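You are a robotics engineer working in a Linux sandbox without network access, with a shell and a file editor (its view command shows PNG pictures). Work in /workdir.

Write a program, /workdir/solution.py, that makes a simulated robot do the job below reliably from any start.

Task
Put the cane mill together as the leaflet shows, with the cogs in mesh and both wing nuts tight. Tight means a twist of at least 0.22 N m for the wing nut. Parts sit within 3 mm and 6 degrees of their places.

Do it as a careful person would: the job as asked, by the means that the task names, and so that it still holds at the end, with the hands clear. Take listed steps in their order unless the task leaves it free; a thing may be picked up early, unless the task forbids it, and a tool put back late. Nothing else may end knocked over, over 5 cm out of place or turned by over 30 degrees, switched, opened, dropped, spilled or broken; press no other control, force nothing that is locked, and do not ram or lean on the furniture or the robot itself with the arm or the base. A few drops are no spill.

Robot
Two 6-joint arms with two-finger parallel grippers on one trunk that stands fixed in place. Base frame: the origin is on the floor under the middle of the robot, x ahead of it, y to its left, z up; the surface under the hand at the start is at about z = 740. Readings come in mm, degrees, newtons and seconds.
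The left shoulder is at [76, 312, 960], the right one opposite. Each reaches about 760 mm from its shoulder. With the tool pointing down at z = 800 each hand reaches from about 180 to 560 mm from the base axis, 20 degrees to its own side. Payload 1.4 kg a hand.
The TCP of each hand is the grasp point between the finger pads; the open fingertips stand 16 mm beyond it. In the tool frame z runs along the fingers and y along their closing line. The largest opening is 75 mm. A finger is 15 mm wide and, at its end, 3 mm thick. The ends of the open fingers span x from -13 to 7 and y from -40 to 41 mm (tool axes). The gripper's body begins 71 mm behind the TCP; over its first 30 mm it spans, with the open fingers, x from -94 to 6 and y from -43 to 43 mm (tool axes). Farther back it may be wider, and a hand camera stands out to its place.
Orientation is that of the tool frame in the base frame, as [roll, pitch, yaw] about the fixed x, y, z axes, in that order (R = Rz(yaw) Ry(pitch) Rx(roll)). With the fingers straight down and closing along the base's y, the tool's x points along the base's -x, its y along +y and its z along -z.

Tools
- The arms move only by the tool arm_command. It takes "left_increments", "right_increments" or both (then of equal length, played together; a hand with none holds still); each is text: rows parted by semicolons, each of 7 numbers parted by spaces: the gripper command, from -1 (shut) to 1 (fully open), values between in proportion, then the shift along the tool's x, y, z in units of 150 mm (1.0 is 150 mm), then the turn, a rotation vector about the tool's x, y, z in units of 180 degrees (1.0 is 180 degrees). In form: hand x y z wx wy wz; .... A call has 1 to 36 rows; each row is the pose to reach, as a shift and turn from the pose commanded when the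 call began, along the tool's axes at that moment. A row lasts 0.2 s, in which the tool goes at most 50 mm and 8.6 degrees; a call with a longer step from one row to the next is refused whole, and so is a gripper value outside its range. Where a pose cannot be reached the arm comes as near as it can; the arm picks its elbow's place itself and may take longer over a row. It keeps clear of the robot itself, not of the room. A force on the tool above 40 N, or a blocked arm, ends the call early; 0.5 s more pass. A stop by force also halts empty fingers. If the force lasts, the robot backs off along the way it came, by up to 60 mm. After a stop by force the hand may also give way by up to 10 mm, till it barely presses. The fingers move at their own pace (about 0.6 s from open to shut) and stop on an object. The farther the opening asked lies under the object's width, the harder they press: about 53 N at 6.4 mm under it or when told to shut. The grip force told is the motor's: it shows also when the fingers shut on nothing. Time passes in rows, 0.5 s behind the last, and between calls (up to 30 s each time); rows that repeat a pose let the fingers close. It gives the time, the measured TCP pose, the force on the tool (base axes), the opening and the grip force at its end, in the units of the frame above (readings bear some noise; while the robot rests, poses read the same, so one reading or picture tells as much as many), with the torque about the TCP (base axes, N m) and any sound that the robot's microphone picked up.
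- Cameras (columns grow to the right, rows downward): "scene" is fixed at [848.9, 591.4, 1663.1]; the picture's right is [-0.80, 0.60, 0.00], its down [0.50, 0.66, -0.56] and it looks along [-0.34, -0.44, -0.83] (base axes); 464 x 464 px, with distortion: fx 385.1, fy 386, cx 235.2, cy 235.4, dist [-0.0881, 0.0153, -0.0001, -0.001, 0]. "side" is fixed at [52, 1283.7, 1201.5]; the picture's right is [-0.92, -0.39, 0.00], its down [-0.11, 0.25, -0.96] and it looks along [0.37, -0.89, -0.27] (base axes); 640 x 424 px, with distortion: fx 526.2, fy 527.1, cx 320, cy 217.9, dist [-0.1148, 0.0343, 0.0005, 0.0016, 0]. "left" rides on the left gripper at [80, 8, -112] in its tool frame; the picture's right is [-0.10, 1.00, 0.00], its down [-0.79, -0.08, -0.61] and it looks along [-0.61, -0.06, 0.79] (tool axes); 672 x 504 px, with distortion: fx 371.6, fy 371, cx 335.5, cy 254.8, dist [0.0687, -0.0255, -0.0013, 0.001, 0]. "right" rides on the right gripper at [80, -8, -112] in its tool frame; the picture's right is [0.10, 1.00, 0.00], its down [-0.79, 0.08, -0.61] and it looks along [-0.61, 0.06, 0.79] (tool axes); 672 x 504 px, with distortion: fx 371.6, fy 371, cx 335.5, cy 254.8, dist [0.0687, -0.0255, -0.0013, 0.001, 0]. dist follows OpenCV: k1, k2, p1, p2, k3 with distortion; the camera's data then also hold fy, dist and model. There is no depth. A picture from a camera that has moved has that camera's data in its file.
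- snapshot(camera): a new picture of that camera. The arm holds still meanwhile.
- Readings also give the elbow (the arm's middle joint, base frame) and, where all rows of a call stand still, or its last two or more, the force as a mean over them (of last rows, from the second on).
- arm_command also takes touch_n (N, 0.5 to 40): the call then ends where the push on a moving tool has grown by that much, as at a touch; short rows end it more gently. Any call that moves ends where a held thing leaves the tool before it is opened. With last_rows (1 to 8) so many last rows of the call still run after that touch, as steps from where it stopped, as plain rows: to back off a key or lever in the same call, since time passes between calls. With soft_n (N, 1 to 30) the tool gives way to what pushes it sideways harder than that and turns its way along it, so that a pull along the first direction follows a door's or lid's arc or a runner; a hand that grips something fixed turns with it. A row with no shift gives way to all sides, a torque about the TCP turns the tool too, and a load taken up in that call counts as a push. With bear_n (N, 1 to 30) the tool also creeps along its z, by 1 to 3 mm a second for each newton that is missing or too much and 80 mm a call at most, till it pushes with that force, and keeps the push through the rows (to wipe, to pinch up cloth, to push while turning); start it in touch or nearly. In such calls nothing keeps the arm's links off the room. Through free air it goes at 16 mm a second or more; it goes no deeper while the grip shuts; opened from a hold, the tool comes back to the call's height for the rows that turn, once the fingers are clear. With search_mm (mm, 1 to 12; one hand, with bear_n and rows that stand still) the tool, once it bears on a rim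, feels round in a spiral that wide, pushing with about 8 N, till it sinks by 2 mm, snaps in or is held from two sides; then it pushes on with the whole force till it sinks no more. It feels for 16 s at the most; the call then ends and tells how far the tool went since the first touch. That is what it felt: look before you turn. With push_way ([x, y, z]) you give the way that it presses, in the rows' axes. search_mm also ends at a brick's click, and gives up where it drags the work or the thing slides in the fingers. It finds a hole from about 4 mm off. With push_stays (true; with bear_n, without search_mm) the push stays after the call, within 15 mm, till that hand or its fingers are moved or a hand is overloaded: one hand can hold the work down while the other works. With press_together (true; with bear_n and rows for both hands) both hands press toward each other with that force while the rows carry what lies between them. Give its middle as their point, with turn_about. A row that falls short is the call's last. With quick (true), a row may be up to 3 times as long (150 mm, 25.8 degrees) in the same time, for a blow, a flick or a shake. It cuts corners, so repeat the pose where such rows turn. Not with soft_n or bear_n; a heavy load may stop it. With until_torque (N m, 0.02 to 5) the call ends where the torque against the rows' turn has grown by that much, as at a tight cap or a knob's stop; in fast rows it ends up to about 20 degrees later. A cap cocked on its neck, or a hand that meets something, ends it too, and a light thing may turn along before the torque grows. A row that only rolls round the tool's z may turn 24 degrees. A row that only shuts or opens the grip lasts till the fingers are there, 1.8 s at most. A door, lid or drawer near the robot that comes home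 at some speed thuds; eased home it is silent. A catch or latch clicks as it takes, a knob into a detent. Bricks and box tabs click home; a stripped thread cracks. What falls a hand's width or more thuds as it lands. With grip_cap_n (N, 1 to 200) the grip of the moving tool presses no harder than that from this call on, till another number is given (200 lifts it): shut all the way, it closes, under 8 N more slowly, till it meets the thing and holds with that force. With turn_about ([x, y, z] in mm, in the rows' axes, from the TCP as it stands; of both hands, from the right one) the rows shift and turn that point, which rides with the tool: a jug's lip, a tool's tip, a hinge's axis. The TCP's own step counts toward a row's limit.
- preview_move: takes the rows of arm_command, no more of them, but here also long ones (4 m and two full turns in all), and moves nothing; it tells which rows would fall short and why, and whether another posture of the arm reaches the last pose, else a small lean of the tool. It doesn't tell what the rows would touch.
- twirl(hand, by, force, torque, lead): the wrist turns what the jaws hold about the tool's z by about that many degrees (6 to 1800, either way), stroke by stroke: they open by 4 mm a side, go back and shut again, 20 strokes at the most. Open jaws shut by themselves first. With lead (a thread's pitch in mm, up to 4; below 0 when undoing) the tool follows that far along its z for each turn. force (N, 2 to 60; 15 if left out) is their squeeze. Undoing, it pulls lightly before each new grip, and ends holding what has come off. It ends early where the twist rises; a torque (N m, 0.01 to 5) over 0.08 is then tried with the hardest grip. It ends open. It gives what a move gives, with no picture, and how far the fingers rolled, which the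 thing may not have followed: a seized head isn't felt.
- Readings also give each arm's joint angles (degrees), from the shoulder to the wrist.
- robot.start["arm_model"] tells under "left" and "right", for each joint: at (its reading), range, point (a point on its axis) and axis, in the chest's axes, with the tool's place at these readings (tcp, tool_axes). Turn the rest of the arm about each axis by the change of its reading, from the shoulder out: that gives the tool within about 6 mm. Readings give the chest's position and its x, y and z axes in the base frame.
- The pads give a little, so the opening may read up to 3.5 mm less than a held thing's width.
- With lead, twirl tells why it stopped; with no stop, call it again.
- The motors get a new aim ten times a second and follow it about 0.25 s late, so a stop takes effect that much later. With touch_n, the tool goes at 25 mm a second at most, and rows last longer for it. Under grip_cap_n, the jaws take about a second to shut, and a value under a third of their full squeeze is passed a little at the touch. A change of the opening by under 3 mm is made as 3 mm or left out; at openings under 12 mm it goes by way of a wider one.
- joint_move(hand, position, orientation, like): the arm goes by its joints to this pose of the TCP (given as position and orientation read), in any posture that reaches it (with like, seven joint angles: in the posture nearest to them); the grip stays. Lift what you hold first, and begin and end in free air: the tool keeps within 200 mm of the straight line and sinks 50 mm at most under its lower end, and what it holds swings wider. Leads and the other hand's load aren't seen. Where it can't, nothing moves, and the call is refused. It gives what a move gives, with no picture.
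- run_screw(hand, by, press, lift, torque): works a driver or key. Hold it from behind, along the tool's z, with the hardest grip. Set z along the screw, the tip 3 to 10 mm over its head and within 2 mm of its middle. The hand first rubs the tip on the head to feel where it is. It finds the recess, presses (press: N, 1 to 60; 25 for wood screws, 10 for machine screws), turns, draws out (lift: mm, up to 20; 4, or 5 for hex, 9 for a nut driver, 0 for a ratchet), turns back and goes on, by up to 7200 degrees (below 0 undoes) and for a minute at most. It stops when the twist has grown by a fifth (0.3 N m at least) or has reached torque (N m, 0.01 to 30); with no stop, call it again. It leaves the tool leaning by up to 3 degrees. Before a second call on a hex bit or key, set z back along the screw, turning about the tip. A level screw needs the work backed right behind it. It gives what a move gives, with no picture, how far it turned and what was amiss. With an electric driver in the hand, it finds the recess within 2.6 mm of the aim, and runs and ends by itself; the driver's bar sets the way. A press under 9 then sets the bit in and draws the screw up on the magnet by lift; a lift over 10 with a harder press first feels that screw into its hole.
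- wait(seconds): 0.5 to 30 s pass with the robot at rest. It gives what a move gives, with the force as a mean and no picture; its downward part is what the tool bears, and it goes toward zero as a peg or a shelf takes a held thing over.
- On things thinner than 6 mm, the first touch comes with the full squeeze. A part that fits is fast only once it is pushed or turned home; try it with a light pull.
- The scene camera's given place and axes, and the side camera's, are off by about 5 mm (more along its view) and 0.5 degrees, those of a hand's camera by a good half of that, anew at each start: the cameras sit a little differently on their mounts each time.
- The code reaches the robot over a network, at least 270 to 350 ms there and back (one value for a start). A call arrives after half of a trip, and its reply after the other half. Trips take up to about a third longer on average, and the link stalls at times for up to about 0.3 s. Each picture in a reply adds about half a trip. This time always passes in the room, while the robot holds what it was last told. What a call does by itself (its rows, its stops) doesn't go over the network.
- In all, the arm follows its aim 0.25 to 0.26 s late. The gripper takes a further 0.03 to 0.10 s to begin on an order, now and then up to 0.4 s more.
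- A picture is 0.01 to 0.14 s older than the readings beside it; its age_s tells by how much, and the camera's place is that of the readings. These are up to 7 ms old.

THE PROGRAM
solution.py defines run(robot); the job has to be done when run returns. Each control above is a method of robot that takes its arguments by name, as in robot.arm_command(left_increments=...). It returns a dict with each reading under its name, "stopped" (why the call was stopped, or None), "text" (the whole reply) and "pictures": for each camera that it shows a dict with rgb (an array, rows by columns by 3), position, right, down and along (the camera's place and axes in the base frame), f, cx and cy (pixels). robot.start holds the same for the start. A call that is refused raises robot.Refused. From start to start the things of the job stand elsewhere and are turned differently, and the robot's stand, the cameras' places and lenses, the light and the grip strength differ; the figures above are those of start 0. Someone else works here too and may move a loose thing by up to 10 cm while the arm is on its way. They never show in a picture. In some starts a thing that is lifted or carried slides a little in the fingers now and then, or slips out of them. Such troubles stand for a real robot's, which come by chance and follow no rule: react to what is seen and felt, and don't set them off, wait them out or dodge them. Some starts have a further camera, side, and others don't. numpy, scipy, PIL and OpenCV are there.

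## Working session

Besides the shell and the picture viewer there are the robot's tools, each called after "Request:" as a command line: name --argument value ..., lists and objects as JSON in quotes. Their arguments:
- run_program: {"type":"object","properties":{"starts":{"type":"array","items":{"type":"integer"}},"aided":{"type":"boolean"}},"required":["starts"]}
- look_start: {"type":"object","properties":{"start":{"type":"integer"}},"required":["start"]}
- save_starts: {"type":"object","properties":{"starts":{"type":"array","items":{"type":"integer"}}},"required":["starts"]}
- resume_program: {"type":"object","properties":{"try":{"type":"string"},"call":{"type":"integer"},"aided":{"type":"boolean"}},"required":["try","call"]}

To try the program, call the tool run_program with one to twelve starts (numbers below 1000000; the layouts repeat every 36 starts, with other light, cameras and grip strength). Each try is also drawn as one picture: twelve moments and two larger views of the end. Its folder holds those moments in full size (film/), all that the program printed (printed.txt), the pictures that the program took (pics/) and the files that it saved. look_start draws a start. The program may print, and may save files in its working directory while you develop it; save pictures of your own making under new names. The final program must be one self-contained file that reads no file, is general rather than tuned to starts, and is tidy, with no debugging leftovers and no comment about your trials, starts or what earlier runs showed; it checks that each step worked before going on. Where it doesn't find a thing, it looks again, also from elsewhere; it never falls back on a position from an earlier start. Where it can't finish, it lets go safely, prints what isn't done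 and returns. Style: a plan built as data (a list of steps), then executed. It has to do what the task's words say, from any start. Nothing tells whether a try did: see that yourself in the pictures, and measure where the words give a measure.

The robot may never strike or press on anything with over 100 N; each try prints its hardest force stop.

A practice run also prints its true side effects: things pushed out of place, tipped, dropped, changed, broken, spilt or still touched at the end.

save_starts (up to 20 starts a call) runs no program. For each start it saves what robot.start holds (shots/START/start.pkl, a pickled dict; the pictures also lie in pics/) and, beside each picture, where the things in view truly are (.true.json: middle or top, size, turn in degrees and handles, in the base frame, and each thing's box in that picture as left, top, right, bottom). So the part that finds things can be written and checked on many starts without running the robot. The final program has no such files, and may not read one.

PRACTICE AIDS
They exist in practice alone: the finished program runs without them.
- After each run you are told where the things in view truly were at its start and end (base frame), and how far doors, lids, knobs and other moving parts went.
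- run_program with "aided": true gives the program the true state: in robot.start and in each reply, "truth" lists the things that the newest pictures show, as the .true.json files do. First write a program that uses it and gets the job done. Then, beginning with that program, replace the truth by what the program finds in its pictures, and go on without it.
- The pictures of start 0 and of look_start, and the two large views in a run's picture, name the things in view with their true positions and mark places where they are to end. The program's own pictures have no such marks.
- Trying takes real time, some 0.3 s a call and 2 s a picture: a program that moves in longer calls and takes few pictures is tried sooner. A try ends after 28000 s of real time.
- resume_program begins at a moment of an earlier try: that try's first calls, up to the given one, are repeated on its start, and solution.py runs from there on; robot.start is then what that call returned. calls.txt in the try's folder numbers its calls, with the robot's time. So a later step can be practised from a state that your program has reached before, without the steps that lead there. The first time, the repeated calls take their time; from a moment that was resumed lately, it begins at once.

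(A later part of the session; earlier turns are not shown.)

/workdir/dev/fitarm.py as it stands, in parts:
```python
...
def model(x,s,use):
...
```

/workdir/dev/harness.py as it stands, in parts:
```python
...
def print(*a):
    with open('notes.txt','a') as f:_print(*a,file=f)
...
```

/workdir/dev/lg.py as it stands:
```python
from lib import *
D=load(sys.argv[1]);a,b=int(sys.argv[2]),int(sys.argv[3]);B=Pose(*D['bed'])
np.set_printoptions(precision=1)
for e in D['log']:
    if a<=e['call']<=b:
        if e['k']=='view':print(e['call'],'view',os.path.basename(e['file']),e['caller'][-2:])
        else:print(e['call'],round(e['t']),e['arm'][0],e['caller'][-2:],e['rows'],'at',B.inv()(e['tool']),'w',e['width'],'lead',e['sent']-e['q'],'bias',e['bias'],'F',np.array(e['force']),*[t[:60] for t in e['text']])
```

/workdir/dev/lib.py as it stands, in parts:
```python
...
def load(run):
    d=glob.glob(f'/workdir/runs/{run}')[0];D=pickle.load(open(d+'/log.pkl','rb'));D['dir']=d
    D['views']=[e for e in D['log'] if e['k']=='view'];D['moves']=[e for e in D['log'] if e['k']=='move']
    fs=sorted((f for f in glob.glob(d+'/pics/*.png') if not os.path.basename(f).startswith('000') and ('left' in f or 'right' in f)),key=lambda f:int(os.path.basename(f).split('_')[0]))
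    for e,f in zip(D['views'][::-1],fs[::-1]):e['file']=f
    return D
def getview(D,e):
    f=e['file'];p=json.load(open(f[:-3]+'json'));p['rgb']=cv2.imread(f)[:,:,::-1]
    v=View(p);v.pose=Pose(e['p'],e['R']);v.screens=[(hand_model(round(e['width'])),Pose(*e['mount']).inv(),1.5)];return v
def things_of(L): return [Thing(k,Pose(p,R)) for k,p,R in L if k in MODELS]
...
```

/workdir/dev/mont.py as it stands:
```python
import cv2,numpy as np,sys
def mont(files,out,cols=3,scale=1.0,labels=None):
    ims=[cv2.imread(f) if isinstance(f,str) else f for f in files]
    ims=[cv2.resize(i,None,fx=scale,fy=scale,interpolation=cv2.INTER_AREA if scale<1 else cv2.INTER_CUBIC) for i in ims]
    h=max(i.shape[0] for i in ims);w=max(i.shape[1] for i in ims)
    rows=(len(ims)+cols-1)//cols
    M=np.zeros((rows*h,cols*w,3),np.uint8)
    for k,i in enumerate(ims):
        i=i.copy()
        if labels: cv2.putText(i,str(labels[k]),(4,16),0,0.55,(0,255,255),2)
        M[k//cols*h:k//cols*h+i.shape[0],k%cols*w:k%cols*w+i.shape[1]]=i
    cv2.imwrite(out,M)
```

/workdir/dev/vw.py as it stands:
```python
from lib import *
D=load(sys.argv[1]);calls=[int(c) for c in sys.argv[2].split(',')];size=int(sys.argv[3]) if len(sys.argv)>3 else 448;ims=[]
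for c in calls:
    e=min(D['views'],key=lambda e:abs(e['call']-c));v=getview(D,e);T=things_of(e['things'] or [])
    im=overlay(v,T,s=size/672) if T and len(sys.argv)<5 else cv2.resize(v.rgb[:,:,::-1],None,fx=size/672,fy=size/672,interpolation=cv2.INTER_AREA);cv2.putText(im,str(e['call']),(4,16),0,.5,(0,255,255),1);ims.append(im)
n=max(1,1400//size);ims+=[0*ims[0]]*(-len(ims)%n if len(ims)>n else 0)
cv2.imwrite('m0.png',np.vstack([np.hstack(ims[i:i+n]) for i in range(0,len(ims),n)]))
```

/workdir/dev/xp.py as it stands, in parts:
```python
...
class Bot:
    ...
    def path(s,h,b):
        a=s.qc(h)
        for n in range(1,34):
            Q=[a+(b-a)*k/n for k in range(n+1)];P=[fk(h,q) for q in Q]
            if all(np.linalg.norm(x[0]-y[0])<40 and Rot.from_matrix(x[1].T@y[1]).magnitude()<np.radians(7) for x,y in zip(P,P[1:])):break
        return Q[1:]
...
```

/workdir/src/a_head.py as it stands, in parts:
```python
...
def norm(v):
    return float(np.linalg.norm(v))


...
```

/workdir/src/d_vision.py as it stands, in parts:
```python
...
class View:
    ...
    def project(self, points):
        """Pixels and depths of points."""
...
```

```bash
cd /workdir; for s in 56 69 36; do echo == $s;  sed -n '/^right wing nut$/,$p' runs/024_start$s/notes.txt | grep -v 'stroke' | cut -c1-190 | head -60; done; grep -h 'took' runs/024_start{69,36}/notes.txt | cut -c1-80
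```

```text
== 56
right wing nut
    377 905 plan True right 12.6 [ 1.5  4.8 -8.7] 0.0 0.0 10.0
TROUBLE the fingers missed the wing nut 388
    388 932 plan True right 12.4 [ 1.5  4.8 -8.7] 0.0 0.0 10.0
TROUBLE the wing nut is not where it was 391
    391 936 plan True right 12.5 [ 1.5  4.8 -8.7] 0.0 0.0 10.0
TROUBLE the wing nut is not where it was 393
TROUBLE the wing nut is not where it was 393
real 1459 cpu 116 MB 368
== 69
right wing nut
    405 893 plan True right 10.5 [ 1.5  4.  -9.1] 0.0 0.0 10.0
    416 916 took 15.7 [ 0.7 -0.7 -1. ] [ 0.3 -0.  -1.2]
    419 922 staged [ 1.4  2.3 30.4] [ 0.6 -0.1 -0.4] F [-5.  -2.1 -1.6]
    422 926 looked [ 0.3  0.2 13.1] [-0.4 -0.5 -0.6] F [-0.5  0.   1.7]
    424 933 aimed 0.5 0.0 [ 0.1  0.8 13.7] [-0.4 -0.2 -0.7] F [ 1.7  0.4 -0.9]
    425 935 sunk [ 0.8 -0.4  2.4] [-1.5 -0.8 -0.7] F [-3.  -1.8 -0.5]
    426 937 pressed [ 1.9 -0.3 -2.6] [-2.  -1.2 -0.7] F [-5.  -1.4  3.5]
    427 941 twisted [ 0.8 -3.6 -2.5] [-1.5  1.2 -0. ] F [-3.7 -0.9  3.3]
    431 945 left [ 0.1 -0.2 -1.8 -0.2  0.4 -0.3] 0.6 0.2 0.2 0.2
right wing nut tight
      stopped stopped in row 16 (right hand): the torque grew by the amount asked; the commanded pose is []
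    521 1193 twist 0.2 26.6 15.4 [0.2 0.5 1. ] [3. 4. 8.]
    522 1195 twist 0.4 26.5 15.4 [0.2 0.7 1.7] [ 9.  0. 13.]
    523 1197 twist 0.5 26.2 15.4 [0.3 1.  2.3] [-1.  7. 17.]
    525 1198 after 0.4 21.7 [0.1 0.  0.5]
left wing nut
    526 1201 plan False right 8.0 [  0.   0. -10.] 0.0 0.0 10.0
TROUBLE the fingers missed the wing nut 537
    537 1228 plan False right 7.8 [  0.   0. -10.] 0.0 0.0 10.0
TROUBLE the wing nut is not where it was 540
    540 1233 plan False right 7.9 [  0.   0. -10.] 0.0 0.0 10.0
TROUBLE the wing nut is not where it was 542
TROUBLE the wing nut is not where it was 542
real 1821 cpu 122 MB 349
== 36
right wing nut
    363 805 plan True right 11.5 [ 1.6  3.9 -9.1] 0.0 0.0 10.0
    375 832 took 15.8 [ 0.1 -0.3 -1.1] [1.4 0.  0. ]
    379 843 staged [ 3.5  1.5 27.5] [-0.7  0.2 -1.1] F [-3.5 -2.1 -1.2]
    382 847 looked [ 0.7  0.6 10. ] [-0.6 -0.4 -0. ] F [ 3.3  1.6 -0.3]
    384 854 aimed 0.7 0.0 [ 0.3  0.7 13.4] [-0.7  0.2 -0.1] F [0.7 0.9 0. ]
    385 856 sunk [1.  0.  3.3] [-1.7 -0.3 -0.1] F [-3.3 -1.   1.4]
    386 858 pressed [ 2.6  0.4 -4. ] [-2.3 -0.8 -0.3] F [-1.2  0.1  6.3]
    387 862 twisted [ 0.2 -2.6 -3.8] [-1.  2. -0.] F [-2.2 -1.   3.5]
    391 865 left [ 0.1 -0.1 -1.7 -0.3  0.1 -0.6] 0.6 0.2 0.2 0.2
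right wing nut tight
      stopped stopped in row 9 (right hand): the held thing left the tool; the commanded pose is now the []
      stopped stopped in row 20 (right hand): the torque grew by the amount asked; the commanded pose is []
    490 1123 twist 0.2 11.8 15.5 [0.1 0.6 1.3] [ 7. 15. 24.]
    491 1124 twist 0.4 11.4 15.5 [0.  0.8 1.8] [19. 12. 31.]
    492 1126 twist 0.5 10.8 15.5 [0.  1.1 2. ] [ 6. 15. 37.]
    494 1128 after 0.5 18.9 [-0.   0.3  0.3]
left wing nut
    495 1130 plan False right 6.7 [  0.   0. -10.] 0.0 0.0 10.0
    505 1151 took 15.8 [ 0.6 -0.4 -1.7] [ 0.8 -0.   0.4]
    509 1166 down [-0.6  1.6 -0.9] [-0.4  0.1  0. ] F [ 0.7 -0.1  6.4]
    512 1170 rests 0.5 [ 2.6 -0.2  0.5 -0.   0.   0.7]
    512 1170 plan True left 8.2 [ 3.9  1.6 -9.1] 0.0 0.0 10.0
    525 1200 took 15.8 [-0.4 -0.1 -2.3] [-0.8 -0.   0.5]
    529 1211 staged [ 3.5 -0.4 25.6] [-0.   0.1 -0.7] F [-3.4  1.3 -0.3]
    532 1214 looked [ 1.5 -1.1 14.3] [ 0.1 -0.  -0.2] F [ 3.1 -1.8  0.4]
    535 1223 aimed 0.6 0.0 [ 0.9  1.1 14.7] [ 0.7  0.8 -0.2] F [ 0.2  0.1 -1. ]
    536 1225 sunk [0.5 0.  4.9] [-0.4  1.2 -0.2] F [ 0.5 -0.5  3.6]
    537 1227 pressed [ 1.4 -1.  -1.6] [-1.2  1.3 -0.4] F [-1.8  0.9  5.4]
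    538 1231 twisted [-0.7 -2.6 -1.9] [ 1.1  1.  -0. ] F [-3.4  1.   4.9]
    542 1235 left [ 0.2  0.2 -1.6  0.4  0.2  0.5] 0.7 0.2 0.1 0.2
left wing nut tight
      stopped stopped in row 8 (left hand): the held thing left the tool; the commanded pose is now the  []
      stopped stopped in row 8 (left hand): the held thing left the tool; the commanded pose is now the  []
      stopped stopped in row 7 (left hand): the held thing left the tool; the commanded pose is now the  []
      stopped stopped in row 8 (left hand): the held thing left the tool; the commanded pose is now the  []
      stopped stopped in row 7 (left hand): the held thing left the tool; the commanded pose is now the  []
      stopped stopped in row 7 (left hand): the held thing left the tool; the commanded pose is now the  []
      stopped it fell short []
      stopped it fell short []
      stopped it fell short []
      stopped it fell short []
Traceback (most recent call last):
  File "<string>", line 78, in guarded
  File "solution.py", line 5, in f
    survey(cell);say('survey',cell.robot.n,cell.bed.pose.p,len(cell.things),[k for k,n,_ in STOCK if len(cell.loose(k))<n-(k=='side roller')]);checkpoint('survey');steps(cell)
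                                                                                                                                                                    ~~~~~^^^^^^
  File "<string>", line 8, in steps
  File "/workdir/src/m_nut.py", line 49, in tighten
    arm.follow(arm.arc(hand(heading(), pitch), axis, start - heading(), 60), learn=False)
    ~~~~~~~~~~^^^^^^^^^^^^^^^^^^^^^^^^^^^^^^^^^^^^^^^^^^^^^^^^^^^^^^^^^^^^^^^^^^^^^^^^^^^
  File "/workdir/src/f_arm.py", line 182, in follow
    stopped = self.send(commands + commands[-1:] * rest, **options)
  File "<string>", line 6, in send
  File "/workdir/src/f_arm.py", line 143, in send
    reply = self.robot.arm_command(**{self.name + "_increments": ";".join(lines)}, **options)
  File "<string>", line 26, in g
```

```bash
cd /workdir; python3 dev/lg.py 024_start69 526 542 | cut -c1-200;python3 dev/lg.py 024_start56 377 393 | cut -c1-200; cd dev; python3 vw.py 024_start69 529,531,540 460; cp m0.png m1.png;  python3 vw.py 024_start56 380,382,391 460; python3 -c "
import cv2,numpy as np
cv2.imwrite('m0.png',np.vstack([cv2.imread('m1.png'),cv2.imread('m0.png')]))"
```

```text
526 1201 r ['slide', 'follow'] 6 at [113.6  -3.5 152.8] w 57.7 lead [-0.1  1.6 -1.2  1.   0.6  0.8] bias [ 0.  -0.2 -0.2 -0.2 -0.   0.1] F [-3.4 -2.6 -1.5]
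527 1208 r ['travel', 'follow'] 27 at [448.7 -71.6  46.1] w 44.8 lead [-0.5  0.5  2.1 -1.1  0.6  1.5] bias [ 0.  -0.2 -0.2 -0.2 -0.   0.1] F [0.1 0.5 0.8]
528 view 580_right.png ['take', 'picture']
529 1211 r ['slide', 'follow'] 6 at [450.2 -74.   11.6] w 32.8 lead [-0.6  0.2  2.6 -1.6 -0.8  1.1] bias [-0.  -0.3 -0.1 -0.3 -0.   0.3] F [0.2 0.1 0.6]
530 view 582_right.png ['take', 'picture']
531 1214 r ['slide', 'follow'] 5 at [450.6 -74.7  -3. ] w 32.8 lead [-0.6  0.3  2.3 -1.4 -0.7  1. ] bias [-0.  -0.4  0.  -0.4 -0.   0.3] F [0.  0.2 1.2]
532 1216 r ['close_on', 'aim'] 9 at [452.9 -68.1   1.7] w 32.8 lead [-0.2 -0.3  1.3 -0.7  0.1  0.3] bias [-0.  -0.4  0.1 -0.4 -0.   0.3] F [-0.4  0.3 -0.6]
533 1219 r ['close_on', 'aim'] 9 at [453.8 -68.6   6. ] w 32.8 lead [-0.1 -0.4  1.3 -1.   0.1  0.3] bias [-0.  -0.4  0.1 -0.4 -0.   0.3] F [-2.   1.1  0. ]
534 1222 r ['close_on', 'aim'] 9 at [453.9 -66.1   9.9] w 32.8 lead [-0.2 -0.3  1.  -0.7 -0.1  0.2] bias [-0.  -0.4  0.1 -0.4 -0.   0.3] F [-1.2  0.8 -1. ]
535 1224 r ['close_on', 'sink'] 11 at [452.1 -70.6  -9.6] w 32.8 lead [-0.   0.7  1.2 -0.6 -0.1  0.2] bias [-0.  -0.4  0.1 -0.4 -0.   0.3] F [-1.1 -0.5  0.8]
536 1226 r ['close_on', 'sink'] 4 at [450.6 -73.9 -16.6] w 32.8 lead [-0.1  0.5  1.2 -0.6 -0.1  0.2] bias [-0.  -0.4  0.1 -0.4 -0.   0.3] F [-3.5  0.7  1.8]
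537 1228 r ['take', 'grip'] 3 at [450.6 -73.9 -16.7] w 0.0 lead [-0.   0.5  1.1 -0.5 -0.   0.2] bias [-0.  -0.4  0.1 -0.4 -0.   0.3] F [-2.   0.8  0.6]
538 1231 r ['slide', 'follow'] 7 at [452.  -68.1  33.4] w 0.0 lead [-0.2 -2.5  0.8 -0.1 -0.   0.2] bias [-0.  -0.4  0.1 -0.4 -0.   0.3] F [ 0.8  0.3 -1.3]
539 1233 r ['travel', 'follow'] 4 at [449.4 -76.3  43. ] w 44.2 lead [-0.6 -2.6  2.7 -1.6 -0.8  1. ] bias [-0.  -0.4  0.1 -0.4 -0.   0.3] F [ 2.9 -0.9 -0.8]
540 view 592_right.png ['take', 'picture']
541 1236 r ['travel', 'follow'] 6 at [458.2 -87.8  43.5] w 44.2 lead [-0.5 -2.5  2.5 -1.4  0.6  1.5] bias [-0.  -0.5  0.3 -0.4 -0.   0.3] F [ 2.8 -0.9 -0.6]
542 view 594_right.png ['take', 'picture']
377 view 425_left.png ['look', 'picture']
378 909 r ['slide', 'follow'] 4 at [-53.5 -59.9 172.4] w 51.8 lead [ 0.1 -1.5  1.7 -1.1  0.6  0.6] bias [ 0.  -0.  -0.3 -0.1  0.1  0.1] F [3.5 2.  0.6]
380 919 r ['travel', 'follow'] 40 at [ 352.3 -137.1   43.1] w 44.0 lead [-0.3 -1.1  0.4 -0.2  1.   0.4] bias [ 0.  -0.  -0.3 -0.1  0.1  0.1] F [ 1.6  0.2 -0.6]
381 view 429_right.png ['take', 'picture']
382 922 r ['slide', 'follow'] 6 at [ 350.6 -134.4    8.3] w 31.9 lead [ 0.2  1.1  0.2 -0.3  0.9 -0.6] bias [-0.  -0.  -0.3 -0.   0.1  0.1] F [ 0.4 -0.2  1. ]
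383 view 431_right.png ['take', 'picture']
384 924 r ['slide', 'follow'] 5 at [ 350.7 -135.1   -8. ] w 31.9 lead [ 0.2  0.8  0.4 -0.6  0.9 -0.6] bias [-0.   0.  -0.4  0.   0.1 -0. ] F [-0.4 -0.4  1. ]
385 927 r ['close_on', 'aim'] 9 at [ 350.4 -129.8   -7.6] w 31.9 lead [ 0.  -0.  -0.4 -0.2  0.1 -0. ] bias [-0.  -0.1 -0.4 -0.   0.1 -0. ] F [-0.7 -0.3  0.1]
386 929 r ['close_on', 'sink'] 4 at [ 351.1 -134.2  -14.1] w 31.9 lead [ 0.   1.  -0.3 -0.2  0.1 -0. ] bias [-0.  -0.1 -0.4 -0.   0.1 -0. ] F [-1.1 -1.   1.4]
387 930 r ['close_on', 'sink'] 2 at [ 351.3 -134.8  -15.5] w 31.9 lead [ 0.1  1.1 -0.3 -0.1  0.1  0.1] bias [-0.  -0.1 -0.4 -0.   0.1 -0. ] F [-1.6  0.   0.8]
388 932 r ['take', 'grip'] 3 at [ 351.2 -135.3  -16.3] w 0.0 lead [ 0.   0.9 -0.2 -0.3  0.1 -0.1] bias [-0.  -0.1 -0.4 -0.   0.1 -0. ] F [-1.1 -0.2  0.8]
389 934 r ['slide', 'follow'] 7 at [ 351.2 -133.    34.4] w 0.0 lead [ 0.1 -1.3 -0.6  0.4  0.1  0.1] bias [-0.  -0.1 -0.4 -0.   0.1 -0. ] F [-0.1 -0.4  0. ]
390 936 r ['travel', 'follow'] 4 at [ 350.6 -134.    43. ] w 44.3 lead [ 0.2 -1.3  0.4  0.3  0.7 -0.6] bias [-0.  -0.1 -0.4 -0.   0.1 -0. ] F [ 1.6  0.2 -0.7]
391 view 439_right.png ['take', 'picture']
392 939 r ['travel', 'follow'] 4 at [ 347.6 -136.5   44.5] w 44.3 lead [ 0.2 -1.   0.4  0.6  0.8  0.7] bias [-0.  -0.1 -0.4 -0.   0.1 -0. ] F [ 2.1  0.1 -1. ]
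393 view 442_right.png ['take', 'picture']
```

View /workdir/dev/m0.png

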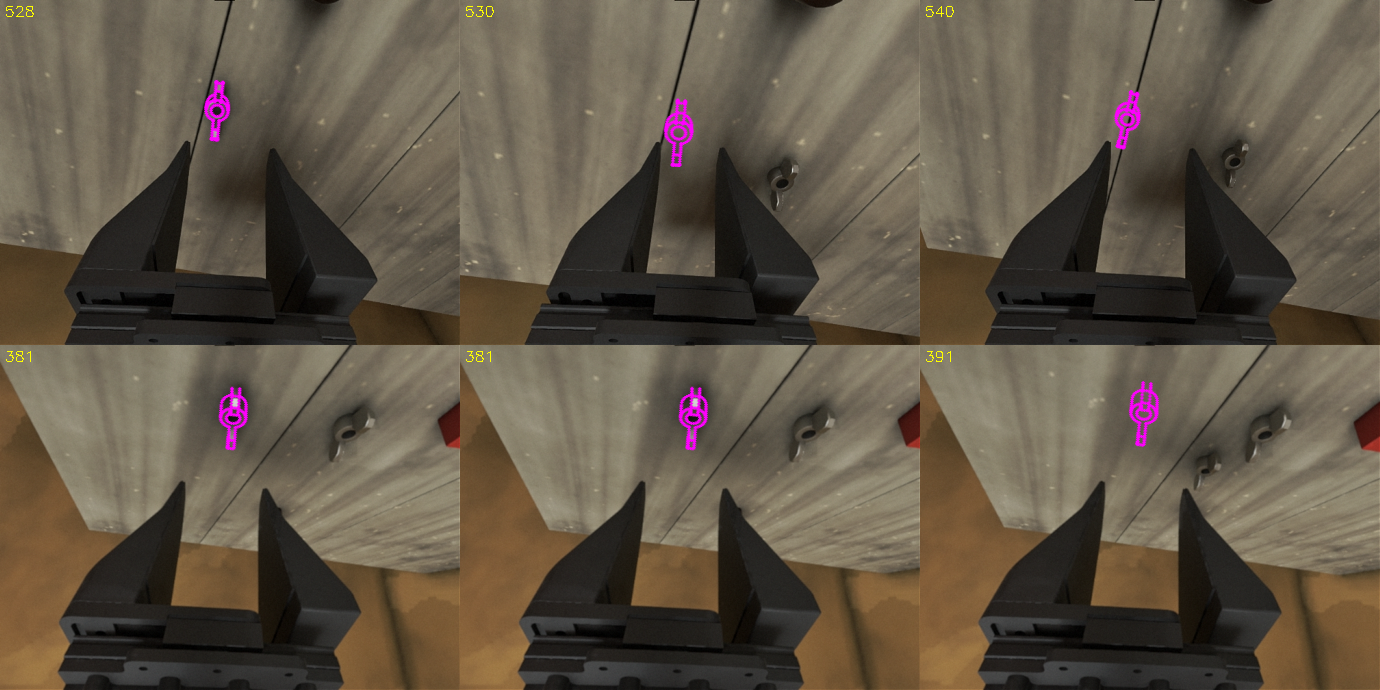

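```bash
cd /workdir; sed -n '/^right wing nut tight$/,$p' runs/024_start36/notes.txt | grep -E 'stroke|twist|Error|Refused' | cut -c1-150; tail -5 runs/024_start36/notes.txt | cut -c1-300
```

```text
    396 880 stroke 0 0.7 0.3 [ 0.5 -0.3  7. ] 67.1 -24.5 43.5 [0.3 1.6 1. ] [ 5.  2. 10.] [-2.2  0.5 11.2] None
    399 888 stroke 1 0.6 -0.7 [ 0.5 -0.5  6.8] 65.9 -24.6 15.2 [0.2 1.5 1. ] [4. 8. 8.] [-0.4  1.1 12.9] None
    403 896 stroke 2 0.6 6.5 [ 0.4 -0.3  6.5] 71.0 -24.5 42.5 [0.8 0.9 1.2] [-6.  0.  9.] [ 0.   0.6 17.1] None
    407 906 stroke 3 0.6 15.7 [ 0.5 -0.4  6.2] 81.2 -24.3 15.5 [-0.2  1.9  1.1] [5. 5. 7.] [-2.5  2.3 11.9] None
    411 914 stroke 4 0.6 7.2 [ 0.5 -0.3  5.8] 73.0 -24.1 43.0 [1.1 0.8 1.6] [-18.   5.   5.] [ 1.4  0.8 15.2] None
    415 924 stroke 5 0.5 11.5 [ 0.5 -0.4  5.6] 77.3 -24.6 15.5 [0.4 1.5 0.9] [3. 7. 9.] [-0.9  1.6 10.6] None
    419 932 stroke 6 0.6 7.3 [ 0.5 -0.3  5.2] 73.0 -24.4 43.0 [0.3 0.7 1.3] [-9.  4.  7.] [ 1.4  0.2 15.1] None
    423 942 stroke 7 0.5 11.8 [ 0.5 -0.4  5. ] 77.5 -24.5 15.5 [0.9 1.6 1. ] [2. 9. 6.] [-2.8  2.3 10.8] None
    427 952 stroke 8 0.6 17.6 [ 0.5 -0.4  4.6] 82.9 -24.0 43.5 [1.  0.9 1.7] [-14.  11.   7.] [ 0.3  0.6 14.5] None
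    430 961 stroke 9 0.6 -0.1 [ 0.5 -0.3  4.3] 66.3 -24.7 16.0 [1.3 0.7 1. ] [-4.  1. 11.] [ 0.5  0.8 13.6] None
    433 968 stroke 10 0.6 0.6 [ 0.6 -0.3  3.9] 65.0 -24.5 43.5 [-0.1  0.9  1. ] [ 1. -5. 11.] [-0.4  1.4 14.3] None
    436 976 stroke 11 0.6 -1.0 [ 0.6 -0.3  3.7] 66.0 -24.6 15.5 [0.3 1.6 1. ] [ 4. 12.  8.] [-1.5  1.3  9.8] None
    440 986 stroke 12 0.6 5.8 [ 0.6 -0.4  3.3] 70.7 -24.3 42.8 [1.4 1.  1.5] [-14.   8.   8.] [ 0.3  0.3 14.4] None
    444 995 stroke 13 0.6 15.7 [ 0.6 -0.4  3.1] 80.8 -24.4 15.5 [0.2 1.8 1. ] [ 3. 11.  8.] [-2.7  2.3  8.7] None
    447 1002 stroke 14 0.6 4.2 [ 0.6 -0.4  2.8] 65.6 25.1 15.2 [0.1 0.  0.1] [-6. -1.  1.] [ 0.7  1.  10. ] stopped in row 9 (right hand): the held th
    451 1010 stroke 15 0.3 67.2 [-0.3  0.4  2.8] 7.5 -24.6 15.2 [0.5 0.4 1.1] [-3.  4.  9.] [ 1.9  1.  13.4] None
    455 1018 stroke 16 0.6 6.1 [ 0.6 -0.3  2.8] 70.9 -24.8 41.8 [0.9 1.  1. ] [0. 1. 5.] [ 0.9  0.8 13.3] None
    459 1028 stroke 17 0.5 23.6 [ 0.6 -0.3  2.4] -0.5 -24.3 43.2 [1.1 0.7 1.4] [-13.   7.   5.] [ 1.   0.7 12.2] None
    462 1036 stroke 18 0.6 -3.0 [ 0.7 -0.5  2.5] 65.1 -24.6 15.5 [1.4 1.3 1.1] [1. 9. 6.] [-0.9  1.3  9.4] None
    466 1045 stroke 19 0.6 21.3 [ 0.6 -0.4  2.2] 83.6 -24.2 43.2 [0.9 0.4 1.4] [-17.  12.   8.] [ 1.2  0.9 12.2] None
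    469 1053 stroke 20 0.6 0.6 [ 0.6 -0.5  1.8] 66.1 -24.3 15.2 [0.8 1.4 1.3] [6. 9. 9.] [-0.8  1.3  8.9] None
    473 1062 stroke 21 0.5 18.2 [ 0.7 -0.4  1.5] 84.1 -24.0 43.5 [0.8 0.6 1.6] [-19.   9.   4.] [ 0.7  0.4 11. ] None
    476 1075 stroke 22 0.5 0.4 [ 0.7 -0.3  1.2] 66.4 -24.6 16.0 [1.1 0.8 1.1] [ 3. -2.  9.] [ 0.5  0.6 11.2] None
    479 1087 stroke 23 0.5 1.3 [ 0.7 -0.5  0.9] 65.5 -24.5 43.2 [1.5 0.7 1.2] [-6.  7.  7.] [ 0.  1. 10.] None
    482 1098 stroke 24 0.5 0.7 [ 0.7 -0.5  0.6] 67.1 -24.5 15.5 [-0.   1.7  1. ] [ 8. -1.  6.] [-2.2  1.8  8.4] None
    486 1111 stroke 25 0.5 17.5 [ 0.6 -0.5  0.3] 83.5 -23.9 43.2 [1.6 0.9 1.8] [-16.  12.  12.] [0.8 0.6 9.3] None
    489 1121 stroke 26 0.5 0.9 [ 0.7 -0.5  0.1] 66.2 11.7 15.5 [0.1 0.  0.1] [19. 14. 28.] [-1.1  0.4  8.3] stopped in row 20 (right hand): the torque
    490 1123 twist 0.2 11.8 15.5 [0.1 0.6 1.3] [ 7. 15. 24.]
    491 1124 twist 0.4 11.4 15.5 [0.  0.8 1.8] [19. 12. 31.]
    492 1126 twist 0.5 10.8 15.5 [0.  1.1 2. ] [ 6. 15. 37.]
    538 1231 twisted [-0.7 -2.6 -1.9] [ 1.1  1.  -0. ] F [-3.4  1.   4.9]
    548 1251 stroke 0 0.6 -0.1 [-0.1  0.1  7.7] 23.2 -68.6 43.5 [1.1 0.8 0.6] [4. 6. 3.] [ 0.1 -0.5 13.1] None
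    551 1259 stroke 1 0.6 -0.0 [-0.1  0.1  7.4] 21.4 -68.2 15.5 [1.3 1.7 0.9] [7. 9. 6.] [-0.7  1.8  8.5] None
    554 1266 stroke 2 0.6 0.6 [-0.   0.2  7.1] 21.4 -5.7 15.5 [ 0.  -0.1 -0. ] [-1.  0.  1.] [-0.9  1.5  9.3] stopped in row 8 (left hand): the held t
    558 1273 stroke 3 0.6 69.7 [-0.2  0.   7.1] -24.3 -68.4 15.0 [1.3 0.  1.1] [1. 6. 9.] [ 1.8 -2.6 21.7] None
    561 1281 stroke 4 0.6 5.3 [0.1 0.2 7.1] 21.0 -67.5 15.5 [1.6 0.7 1.4] [ 1. 18.  4.] [-0.2  1.2 13.6] None
    565 1290 stroke 5 0.6 53.9 [0.  0.1 6.9] -7.9 -67.8 43.0 [0.8 0.5 1.2] [ 0. 10.  3.] [ 0.5 -0.4 14.2] None
    569 1299 stroke 6 0.6 10.5 [-0.1  0.1  6.9] 32.2 -68.0 15.2 [1.7 0.5 1.2] [0. 8. 5.] [ 0.5 -0.6 13.7] None
    572 1306 stroke 7 0.6 4.7 [0.  0.1 6.4] 22.3 -9.1 15.0 [ 0.  -0.1 -0. ] [-3. -1.  7.] [ 1.7  0.9 14.4] stopped in row 8 (left hand): the held thin
    576 1315 stroke 8 0.4 34.0 [-0.  -0.2  6.1] 29.4 -67.9 15.2 [1.6 0.6 1.1] [ 3. 13.  7.] [ 0.7  0.4 12.4] None
    580 1324 stroke 9 0.6 70.0 [-0.   0.   6.3] 2.7 -67.9 43.5 [1.5 0.4 1.1] [-6. 20.  6.] [ 0.7 -0.3 12.7] None
    583 1332 stroke 10 0.5 -0.7 [-0.1  0.1  6.2] 21.6 -67.7 15.2 [1.4 0.8 1.4] [1. 9. 6.] [ 0.6 -0.2 13.1] None
    587 1341 stroke 11 0.6 22.2 [-0.1  0.1  5.9] -45.9 -68.5 15.0 [1.2 0.7 0.8] [ 2. -4.  9.] [ 0.5  0.3 19. ] None
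    591 1351 stroke 12 0.6 21.6 [-0.1  0.1  5.9] 42.9 -67.6 43.5 [1.3 0.1 1.6] [-8. 21.  7.] [ 1.  -1.  18.6] None
    594 1358 stroke 13 0.5 0.4 [-0.2  0.1  5.6] 22.4 -68.1 15.0 [2.  0.3 1.1] [4. 9. 2.] [ 0.8 -0.5 13.5] None
    598 1368 stroke 14 0.7 21.8 [-0.2  0.1  5.2] -45.7 -68.4 15.0 [0.7 0.4 0.8] [7. 4. 4.] [ 0.3  0.1 18. ] None
    602 1378 stroke 15 0.7 21.7 [-0.2  0.2  5.3] 43.1 -67.7 43.0 [ 1.3 -0.2  1.5] [-11.  20.   8.] [ 1.6 -1.8 17.7] None
    605 1385 stroke 16 0.5 0.5 [-0.2  0.2  5. ] 22.4 -68.1 15.2 [1.7 0.6 1.1] [ 0. 13.  8.] [ 0.4  0.  12.2] None
    609 1395 stroke 17 0.6 21.5 [-0.1  0.1  4.6] -46.1 -68.4 15.5 [0.6 0.7 0.8] [ 3. -2.  7.] [ 0.4 -0.2 17.5] None
    613 1404 stroke 18 0.6 21.6 [-0.1  0.1  4.6] 42.9 -67.9 43.2 [ 1.6 -0.1  1.4] [-1.  6.  4.] [ 1.1 -1.8 17.3] None
    616 1412 stroke 19 0.6 0.3 [-0.2  0.1  4.3] 22.4 -67.8 15.2 [1.1 0.9 1.3] [ 5. 10.  6.] [ 0.6  0.4 11.2] None
    619 1418 stroke 20 0.6 3.6 [-0.1  0.2  4. ] 22.3 0.5 15.2 [ 0.  -0.1 -0. ] [-3.  0.  2.] [ 1.6  1.7 10.4] stopped in row 7 (left hand): the held t
    623 1426 stroke 21 0.6 63.6 [-0.2  0.   3.9] -22.1 -68.2 15.0 [0.8 0.1 1.2] [2. 5. 5.] [ 2.4 -2.8 18.6] None
    626 1433 stroke 22 0.6 5.0 [-0.1  0.2  3.9] 21.4 -1.1 15.2 [ 0.  -0.1 -0. ] [6. 1. 2.] [ 0.6  1.5 11.4] stopped in row 8 (left hand): the held thi
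    630 1441 stroke 23 0.5 64.3 [-0.1  0.1  3.9] -21.0 -68.1 15.0 [0.5 0.  1.2] [1. 2. 7.] [ 2.  -2.5 19.4] None
    633 1448 stroke 24 0.6 5.2 [0.  0.1 3.8] 21.4 5.2 15.0 [ 0.  -0.1 -0. ] [7. 4. 1.] [ 2.3  1.6 12.2] stopped in row 7 (left hand): the held thing l
    637 1455 stroke 25 0.4 71.0 [-0.   0.1  4.1] -8.8 -68.4 15.0 [0.7 0.3 1. ] [-1.  4.  5.] [ 1.2 -1.4 17.7] None
    640 1462 stroke 26 0.6 3.2 [-0.1  0.1  4.1] 21.5 7.9 15.5 [ 0.  -0.1 -0. ] [-4.  2. -4.] [ 0.6  1.8 11. ] stopped in row 7 (left hand): the held t
    644 1469 stroke 27 0.6 64.7 [-0.1  0.2  4.7] -14.4 -68.6 15.0 [0.9 0.4 1.4] [2. 5. 6.] [ 0.7  1.2 19.2] None
    648 1479 stroke 28 0.6 25.8 [-0.   0.4  5.4] -44.3 -70.9 15.0 [1.2 0.8 0.7] [ 5. -3. 10.] [ 0.7  5.1 16.9] None
    652 1489 stroke 29 0.1 51.3 [0.  0.1 5.4] -25.0 -76.0 5.0 [-0.1  0.7  0.8] [-14.  63.   5.] [-3.8 14.6 20. ] None
    656 1498 stroke 30 0.1 33.9 [-0.   0.3  5.6] -57.8 -93.9 4.8 [0.5 0.4 0.5] [ 1. -4.  0.] [-11.4  32.9  36. ] None
    663 1510 stroke 31 0.0 0.0 [ 0.  -0.   5.4] 4.0 4.1 0.0 [ 0.  -0.1 -0.1] [3. 4. 5.] [-21.3  38.4  49.3] it fell short
Refused: row 1 steps farther than a row can; nothing moved
Refused: row 1 steps farther than a row can; nothing moved

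real 2329 cpu 133 MB 358
```

```bash
cd /workdir/dev; python3 vw.py 024_start36 480,487,634,638,642,646 460; python3 lg.py 024_start36 633 652 | cut -c1-200
```

```text
633 1448 l ['tighten', 'follow'] 15 at [-113.3   -1.4  120.4] w 15.0 lead [0. 0. 0. 0. 0. 0.] bias [ 0.1 -0.3 -0.4 -0.   0.1  0. ] F [-0.1  0.  -0.1] stopped in row 7 (left hand): the held thing left 
634 1450 l ['tighten', 'follow'] 5 at [-111.8   -0.6  125.9] w 58.0 lead [-0.3  0.8 -0.2  0.3 -0.7 -0.4] bias [ 0.1 -0.3 -0.4 -0.   0.1  0. ] F [-3.2  1.2 -0.3]
635 view 692_left.png ['look', 'picture']
636 1452 l ['tighten', 'follow'] 4 at [-113.3   -1.9  119.4] w 58.0 lead [ 0.2 -1.5  0.4 -0.4  0.7  0.6] bias [ 0.1 -0.3 -0.4 -0.   0.1  0. ] F [ 2.8 -1.2  0.3]
637 1455 l ['tighten', 'follow'] 12 at [-114.1   -0.3  125.9] w 15.0 lead [ 0.4  1.1 -0.8  0.6  0.3  1.1] bias [ 0.1 -0.3 -0.4 -0.   0.1  0. ] F [-3.2  0.3  0.4]
638 1458 l ['tighten', 'follow'] 11 at [-111.5   -2.5  125.5] w 58.5 lead [-0.3  1.5 -1.4  0.9 -0.8 -0.8] bias [ 0.1 -0.3 -0.4 -0.   0.1  0. ] F [-3.9  1.4 -0.7]
639 view 696_left.png ['look', 'picture']
640 1462 l ['tighten', 'follow'] 15 at [-113.1   -3.1  119.2] w 15.5 lead [0. 0. 0. 0. 0. 0.] bias [ 0.1 -0.3 -0.4 -0.   0.1  0. ] F [ 1.3  0.4 -0.3] stopped in row 7 (left hand): the held thing left 
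641 1464 l ['tighten', 'follow'] 5 at [-112.1   -3.8  121.3] w 57.8 lead [-0.3  0.9 -1.2  0.7 -0.9 -0.4] bias [ 0.1 -0.3 -0.4 -0.   0.1  0. ] F [-3.3  1.4 -0.7]
642 view 699_left.png ['look', 'picture']
643 1466 l ['tighten', 'follow'] 5 at [-114.7   -5.3  117.7] w 57.8 lead [ 0.2 -1.5  0.1 -0.6  0.7  0.9] bias [ 0.1 -0.3 -0.4 -0.   0.1  0. ] F [ 2.9 -1.  -0.4]
644 1469 l ['tighten', 'follow'] 11 at [-116.7   -1.2  127.3] w 15.0 lead [ 0.2  1.5 -1.2  0.9  0.5  1.4] bias [ 0.1 -0.3 -0.4 -0.   0.1  0. ] F [-2.  -0.4 -0.7]
645 1472 l ['tighten', 'follow'] 11 at [-112.3   -4.1  125.9] w 58.0 lead [-0.4  1.2 -0.8  0.2 -0.8 -0.7] bias [ 0.1 -0.3 -0.4 -0.   0.1  0. ] F [-3.4  1.6 -0.8]
646 view 703_left.png ['look', 'picture']
647 1476 l ['tighten', 'follow'] 8 at [-118.4   -5.9  124.7] w 58.0 lead [ 0.3  1.  -0.8  0.3  1.   1.1] bias [ 0.1 -0.3 -0.4 -0.   0.1  0. ] F [-2.1  0.3 -0.3]
648 1479 l ['tighten', 'follow'] 9 at [-120.5   -1.9  125. ] w 15.0 lead [ 0.3  1.4 -1.5  1.2  0.9  0.8] bias [ 0.1 -0.3 -0.4 -0.   0.1  0. ] F [-2.7  0.9  0.2]
649 1482 l ['tighten', 'follow'] 11 at [-110.6   -8.7  125.3] w 57.5 lead [-0.3  1.4 -1.2  0.3 -0.9 -0.3] bias [ 0.1 -0.3 -0.4 -0.   0.1  0. ] F [-3.7  1.6 -0.8]
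650 view 708_left.png ['look', 'picture']
651 1486 l ['tighten', 'follow'] 5 at [-119.7  -15.6  121.9] w 57.5 lead [ 0.2 -1.5  1.2 -1.3  0.8  1. ] bias [ 0.1 -0.3 -0.4 -0.   0.1  0. ] F [ 3.  -2.6  0.9]
652 1489 l ['tighten', 'follow'] 10 at [-129.9   -8.1  128. ] w 5.0 lead [ 0.   1.5 -0.9 -0.2  0.7  0.8] bias [ 0.1 -0.3 -0.4 -0.   0.1  0. ] F [-1.3 -0.5  0.6]
```

View /workdir/dev/m0.png

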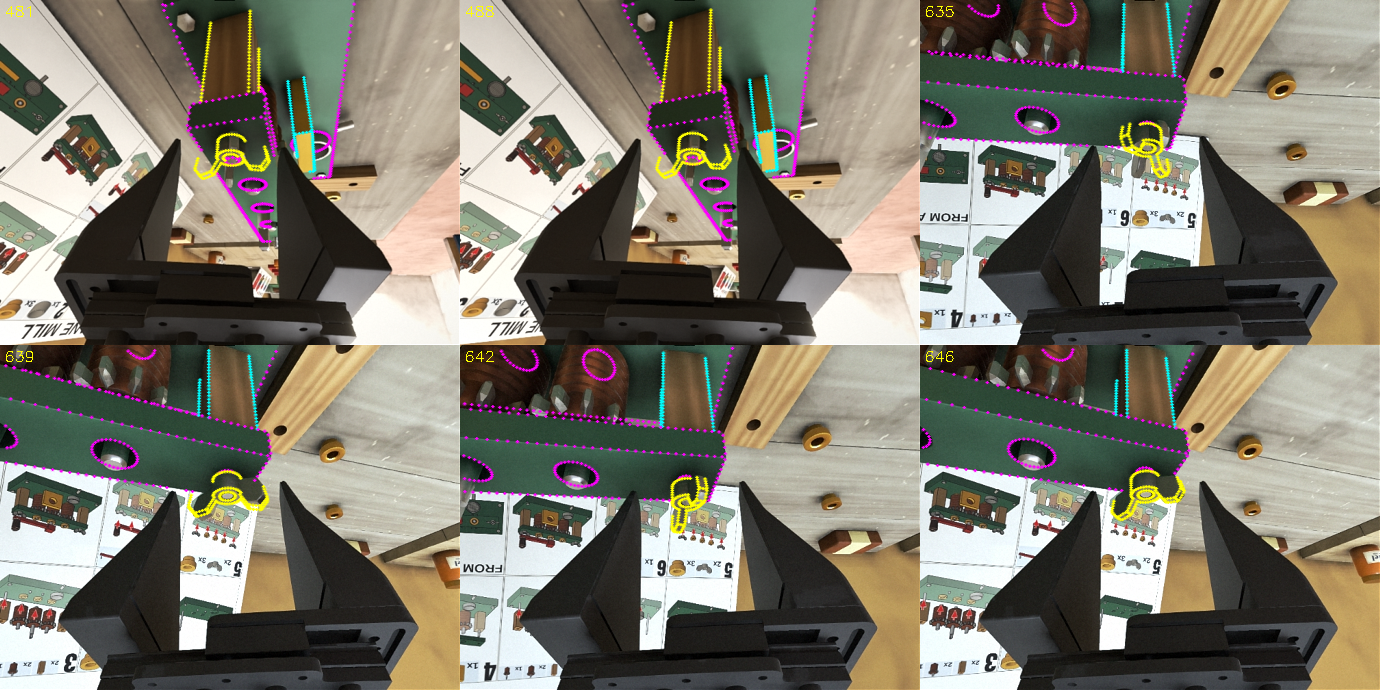

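```bash
cd /workdir/dev; nproc; python3 - <<'E'
from lib import *
D=load('024_start36')
for e in D['moves']:
    if e['call'] in (548,600,620,634,641,645,649,652):print(e['call'],abs(e['toolR']@e['toolR'].T-np.eye(3)).max())
E
cd ..; grep -l -E 'slipped|left the tool' runs/*/notes.txt runs/*/printed.txt 2>/dev/null | tr '\n' ' '; for s in 49 66; do tail -12 runs/024_start$s/notes.txt | cut -c1-150; done; ls runs | tr '\n' ' '; ls runs/024_start49; du -sh runs; df -h /workdir | tail -1
```

```text
2
548 6.106226635438361e-15
620 2.7692250254784945e-05
634 0.002148130008892468
641 0.019155767375837573
645 0.049684813614519485
649 0.14091547446640673
652 0.3448616221143622
runs/021_start9/notes.txt runs/023_start33/notes.txt runs/024_start36/notes.txt runs/024_start40/notes.txt runs/024_start45/notes.txt runs/024_start49/notes.txt runs/024_start66/notes.txt runs/013_start24/printed.txt survey 36 [519.   44.7 774. ] 21 []
strainer
    36 78 plan True right 4.6 [ 3.2  2.7 -9.1] 0.0 0.0 18.0
    45 121 took 41.8 [-0.2  0.1 -2.1] [0.3 0.  1.2]
TROUBLE the strainer has slipped out of the fingers 46
TROUBLE the strainer has slipped out of the fingers 46
real 198 cpu 35 MB 361
    54 148 sunk [ 0.7 -0.5  7.9] [-0.4 -0.3  0.2] F [-0.7 -1.5  0.4]
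    55 150 pressed [ 1.7 -1.   2.9] [-0.6 -0.7  0.1] F [-1.1 -1.2  5.6]
    56 152 home [0.5 0.5 0.7] [ 0.1  0.3 -0.2] F [2.4 1.8 0.4]
    60 155 left [-0.3  0.6 -1.  -0.3  0.3 -0. ] 0.8 0.2 0.1 0.2
left lower bush
    60 155 plan True left 4.0 [ 2.4 -0.9 -9.7] 0.0 0.0 17.0
    70 183 took 26.6 [ 0.2  0.7 -1.7] [-0.1 -0.1  0.9]
    76 206 staged [ -1.  -19.8  43.5] [ 0.1 -0.3  0.2] F [-4.1  2.1 -0.5]
    80 212 looked [ 1.7 -2.9 21.5] [-1.   0.4 -0.2] F [-3.1  1.2 -0.4]
TROUBLE the bush has slipped out of the fingers 81
TROUBLE the bush has slipped out of the fingers 81
real 332 cpu 46 MB 362
002_start1 004_start0 005_start0 006_start0 006_start2 006_start3 007_start0 007_start2 008_start0 009_start1 009_start10 009_start11 009_start12 009_start14 009_start2 009_start22 009_start25 009_start3 009_start35 009_start4 009_start7 010_start13 010_start24 010_start30 010_start33 010_start4 010_start7 011_start24 011_start33 011_start4 012_start24 012_start4 013_start24 013_start4 014_start4 015_start4 016_start13 016_start30 016_start33 016_start4 016_start7 017_start4 018_start13 018_start24 018_start30 018_start33 018_start4 018_start7 019_start33 019_start4 019_start7 020_start13 020_start2 020_start30 020_start33 020_start4 020_start9 021_start13 021_start30 021_start33 021_start4 021_start9 022_start33 023_start33 024_start36 024_start40 024_start45 024_start49 024_start56 024_start59 024_start66 024_start69 calls.txt
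cp_strainer_held.pkl
cp_survey.pkl
film
film.png
log.pkl
notes.txt
pics
printed.txt
solution.py
1.4G	runs
/dev/vda        252G  3.2G   79G   4% /
```

```bash
cd /workdir; grep -B3 -E 'slipped' runs/021_start9/notes.txt runs/023_start33/notes.txt runs/024_start45/notes.txt| cut -c1-200; grep -B4 -E 'left the tool|slipped' runs/013_start24/printed.txt | cut -c1-200 | head -20; python3 dev/lg.py 024_start49 43 47 | cut -c1-250;  python3 dev/lg.py 024_start66 69 82 | cut -c1-120; python3 - <<'E'
import sys;sys.path.insert(0,'/workdir/dev')
from lib import *
for r in ('024_start49','024_start66','021_start9'):
    D=load(r);print([e['text'] for e in D['moves']][-1])
E
grep -c . runs/02[014]*/calls.txt | tr '\n' ' '
```

```text
runs/021_start9/notes.txt-right_lower_bush cost 5.9 lean [ 4.  -1.5 -9.1] (0, 0, 17)
runs/021_start9/notes.txt:TROUBLE the bush has slipped out of the fingers 45
!! heard thud
stopped stopped in row 9 (left hand): the held thing left the tool; the commanded pose is now the measured one
--
    cell.go(arm,aim(40),rest=2);cell.look(arm)
    ~~~~~~~^^^^^^^^^^^^^^^^^^^^
  File "/workdir/src/h_cell.py", line 85, in go
    raise Trouble(f"the {arm.name} arm was stopped: {stopped}")
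<run_path>.Trouble: the left arm was stopped: stopped in row 9 (left hand): the held thing left the tool; the commanded pose is now the measured one
43 116 r ['close_on', 'sink'] 6 at [376.2 -18.5 -10.6] w 60.0 lead [ 0.1  1.  -0.1 -0.1  0.  -0.1] bias [-0.  -0.1 -0.  -0.3 -0.  -0. ] F [-1.2  1.2  0.6]
44 118 r ['take', 'grip'] 3 at [375.5 -18.2 -10.5] w 41.8 lead [-0.1  1.  -0.1 -0.1 -0.1 -0. ] bias [-0.  -0.2 -0.  -0.3 -0.  -0. ] F [-1.1  0.   1.1]
45 121 r ['slide', 'follow'] 8 at [376.1 -18.3  34.2] w 41.8 lead [ 0.  -1.8 -0.9  0.7  0.  -0. ] bias [-0.  -0.2 -0.  -0.3 -0.  -0. ] F [-0.2  0.1 -2.1]
69 181 l ['take', 'grip'] 3 at [-403.9 -109.3   -5.7] w 26.6 lead [-0.1  1.2 -0.2 -0.1 -0.2 -0. ] bias [-0.  -0.1 -0.2 -
70 183 l ['slide', 'follow'] 8 at [-402.8 -109.5   40.5] w 26.6 lead [-0.  -1.5 -1.   0.6 -0.1  0.1] bias [-0.  -0.1 -0.
71 185 r ['slide', 'follow'] 4 at [-43.5 -58.1  51.4] w 62.2 lead [ 0.  -1.5 -1.9  1.3 -0.   0. ] bias [-0.   0.  -0.2 -
72 192 r ['travel', 'follow'] 29 at [ 441.5 -145.3  195.6] w 62.2 lead [-0.4  1.   0.7  0.5 -0.5 -0.6] bias [-0.   0.  -
73 201 l ['travel', 'follow'] 30 at [-52.2 -22.6  57.9] w 26.6 lead [-0.3  1.  -0.9 -0.9 -0.9 -0.4] bias [-0.  -0.1 -0.2
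74 206 r ['travel', 'follow'] 20 at [  38.4 -105.5  102. ] w 74.9 lead [ 0.2  0.8  0.9 -1.1  0.4  0.5] bias [-0.1  0.  -
75 view 097_left.png ['look', 'picture']
76 view 098_right.png ['look', 'picture']
77 210 l ['slide', 'follow'] 8 at [-52.8  -4.3  37.5] w 26.6 lead [ 0.4  1.6 -1.6  0.8 -0.7  0.6] bias [-0.  -0.2 -0.2 -
78 212 l ['slide', 'follow'] 4 at [-52.3  -4.2  36.3] w 26.6 lead [ 0.4  1.3 -0.9  0.2  0.6  0.4] bias [-0.  -0.2 -0.2 -
79 view 101_left.png ['look', 'picture']
80 view 102_right.png ['look', 'picture']
[]
[]
[]
runs/020_start13/calls.txt:50 runs/020_start2/calls.txt:34 runs/020_start30/calls.txt:50 runs/020_start33/calls.txt:50 runs/020_start4/calls.txt:50 runs/020_start9/calls.txt:49 runs/021_start13/calls.txt:77 runs/021_start30/calls.txt:90 runs/021_start33/calls.txt:79 runs/021_start4/calls.txt:118 runs/021_start9/calls.txt:45 runs/024_start36/calls.txt:666 runs/024_start40/calls.txt:561 runs/024_start45/calls.txt:742 runs/024_start49/calls.txt:46 runs/024_start56/calls.txt:393 runs/024_start59/calls.txt:325 runs/024_start66/calls.txt:81 runs/024_start69/calls.txt:542 
```

```bash
cd /workdir/dev; python3 - <<'E'
from lib import *
ims=[]
for r in ('024_start36','024_start40','024_start56'):
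    D=load(r)
    V=[e for e in D['views'] if e.get('things') and any(k=='strainer' for k,_,_ in e['things']) and e['call']>37][:8]
    for e in (V[1],V[3],V[5],V[-1]):
        v=getview(D,e);t=[t for t in things_of(e['things']) if t.kind=='strainer'][0]
        c=v.project(t.pose(t.model.middle))[0];r_=40*371/norm(t.pose.p-v.pose.p)
        M=np.array([[170/r_,0,170-c[0]*170/r_],[0,170/r_,170-c[1]*170/r_]])
        ims.append(cv2.warpAffine(np.ascontiguousarray(v.rgb[:,:,::-1]),M,(340,340),flags=cv2.INTER_CUBIC))
cv2.imwrite('m0.png',np.vstack([np.hstack(ims[i:i+4]) for i in (0,4,8)]))
E
```

```text
(no output)
```

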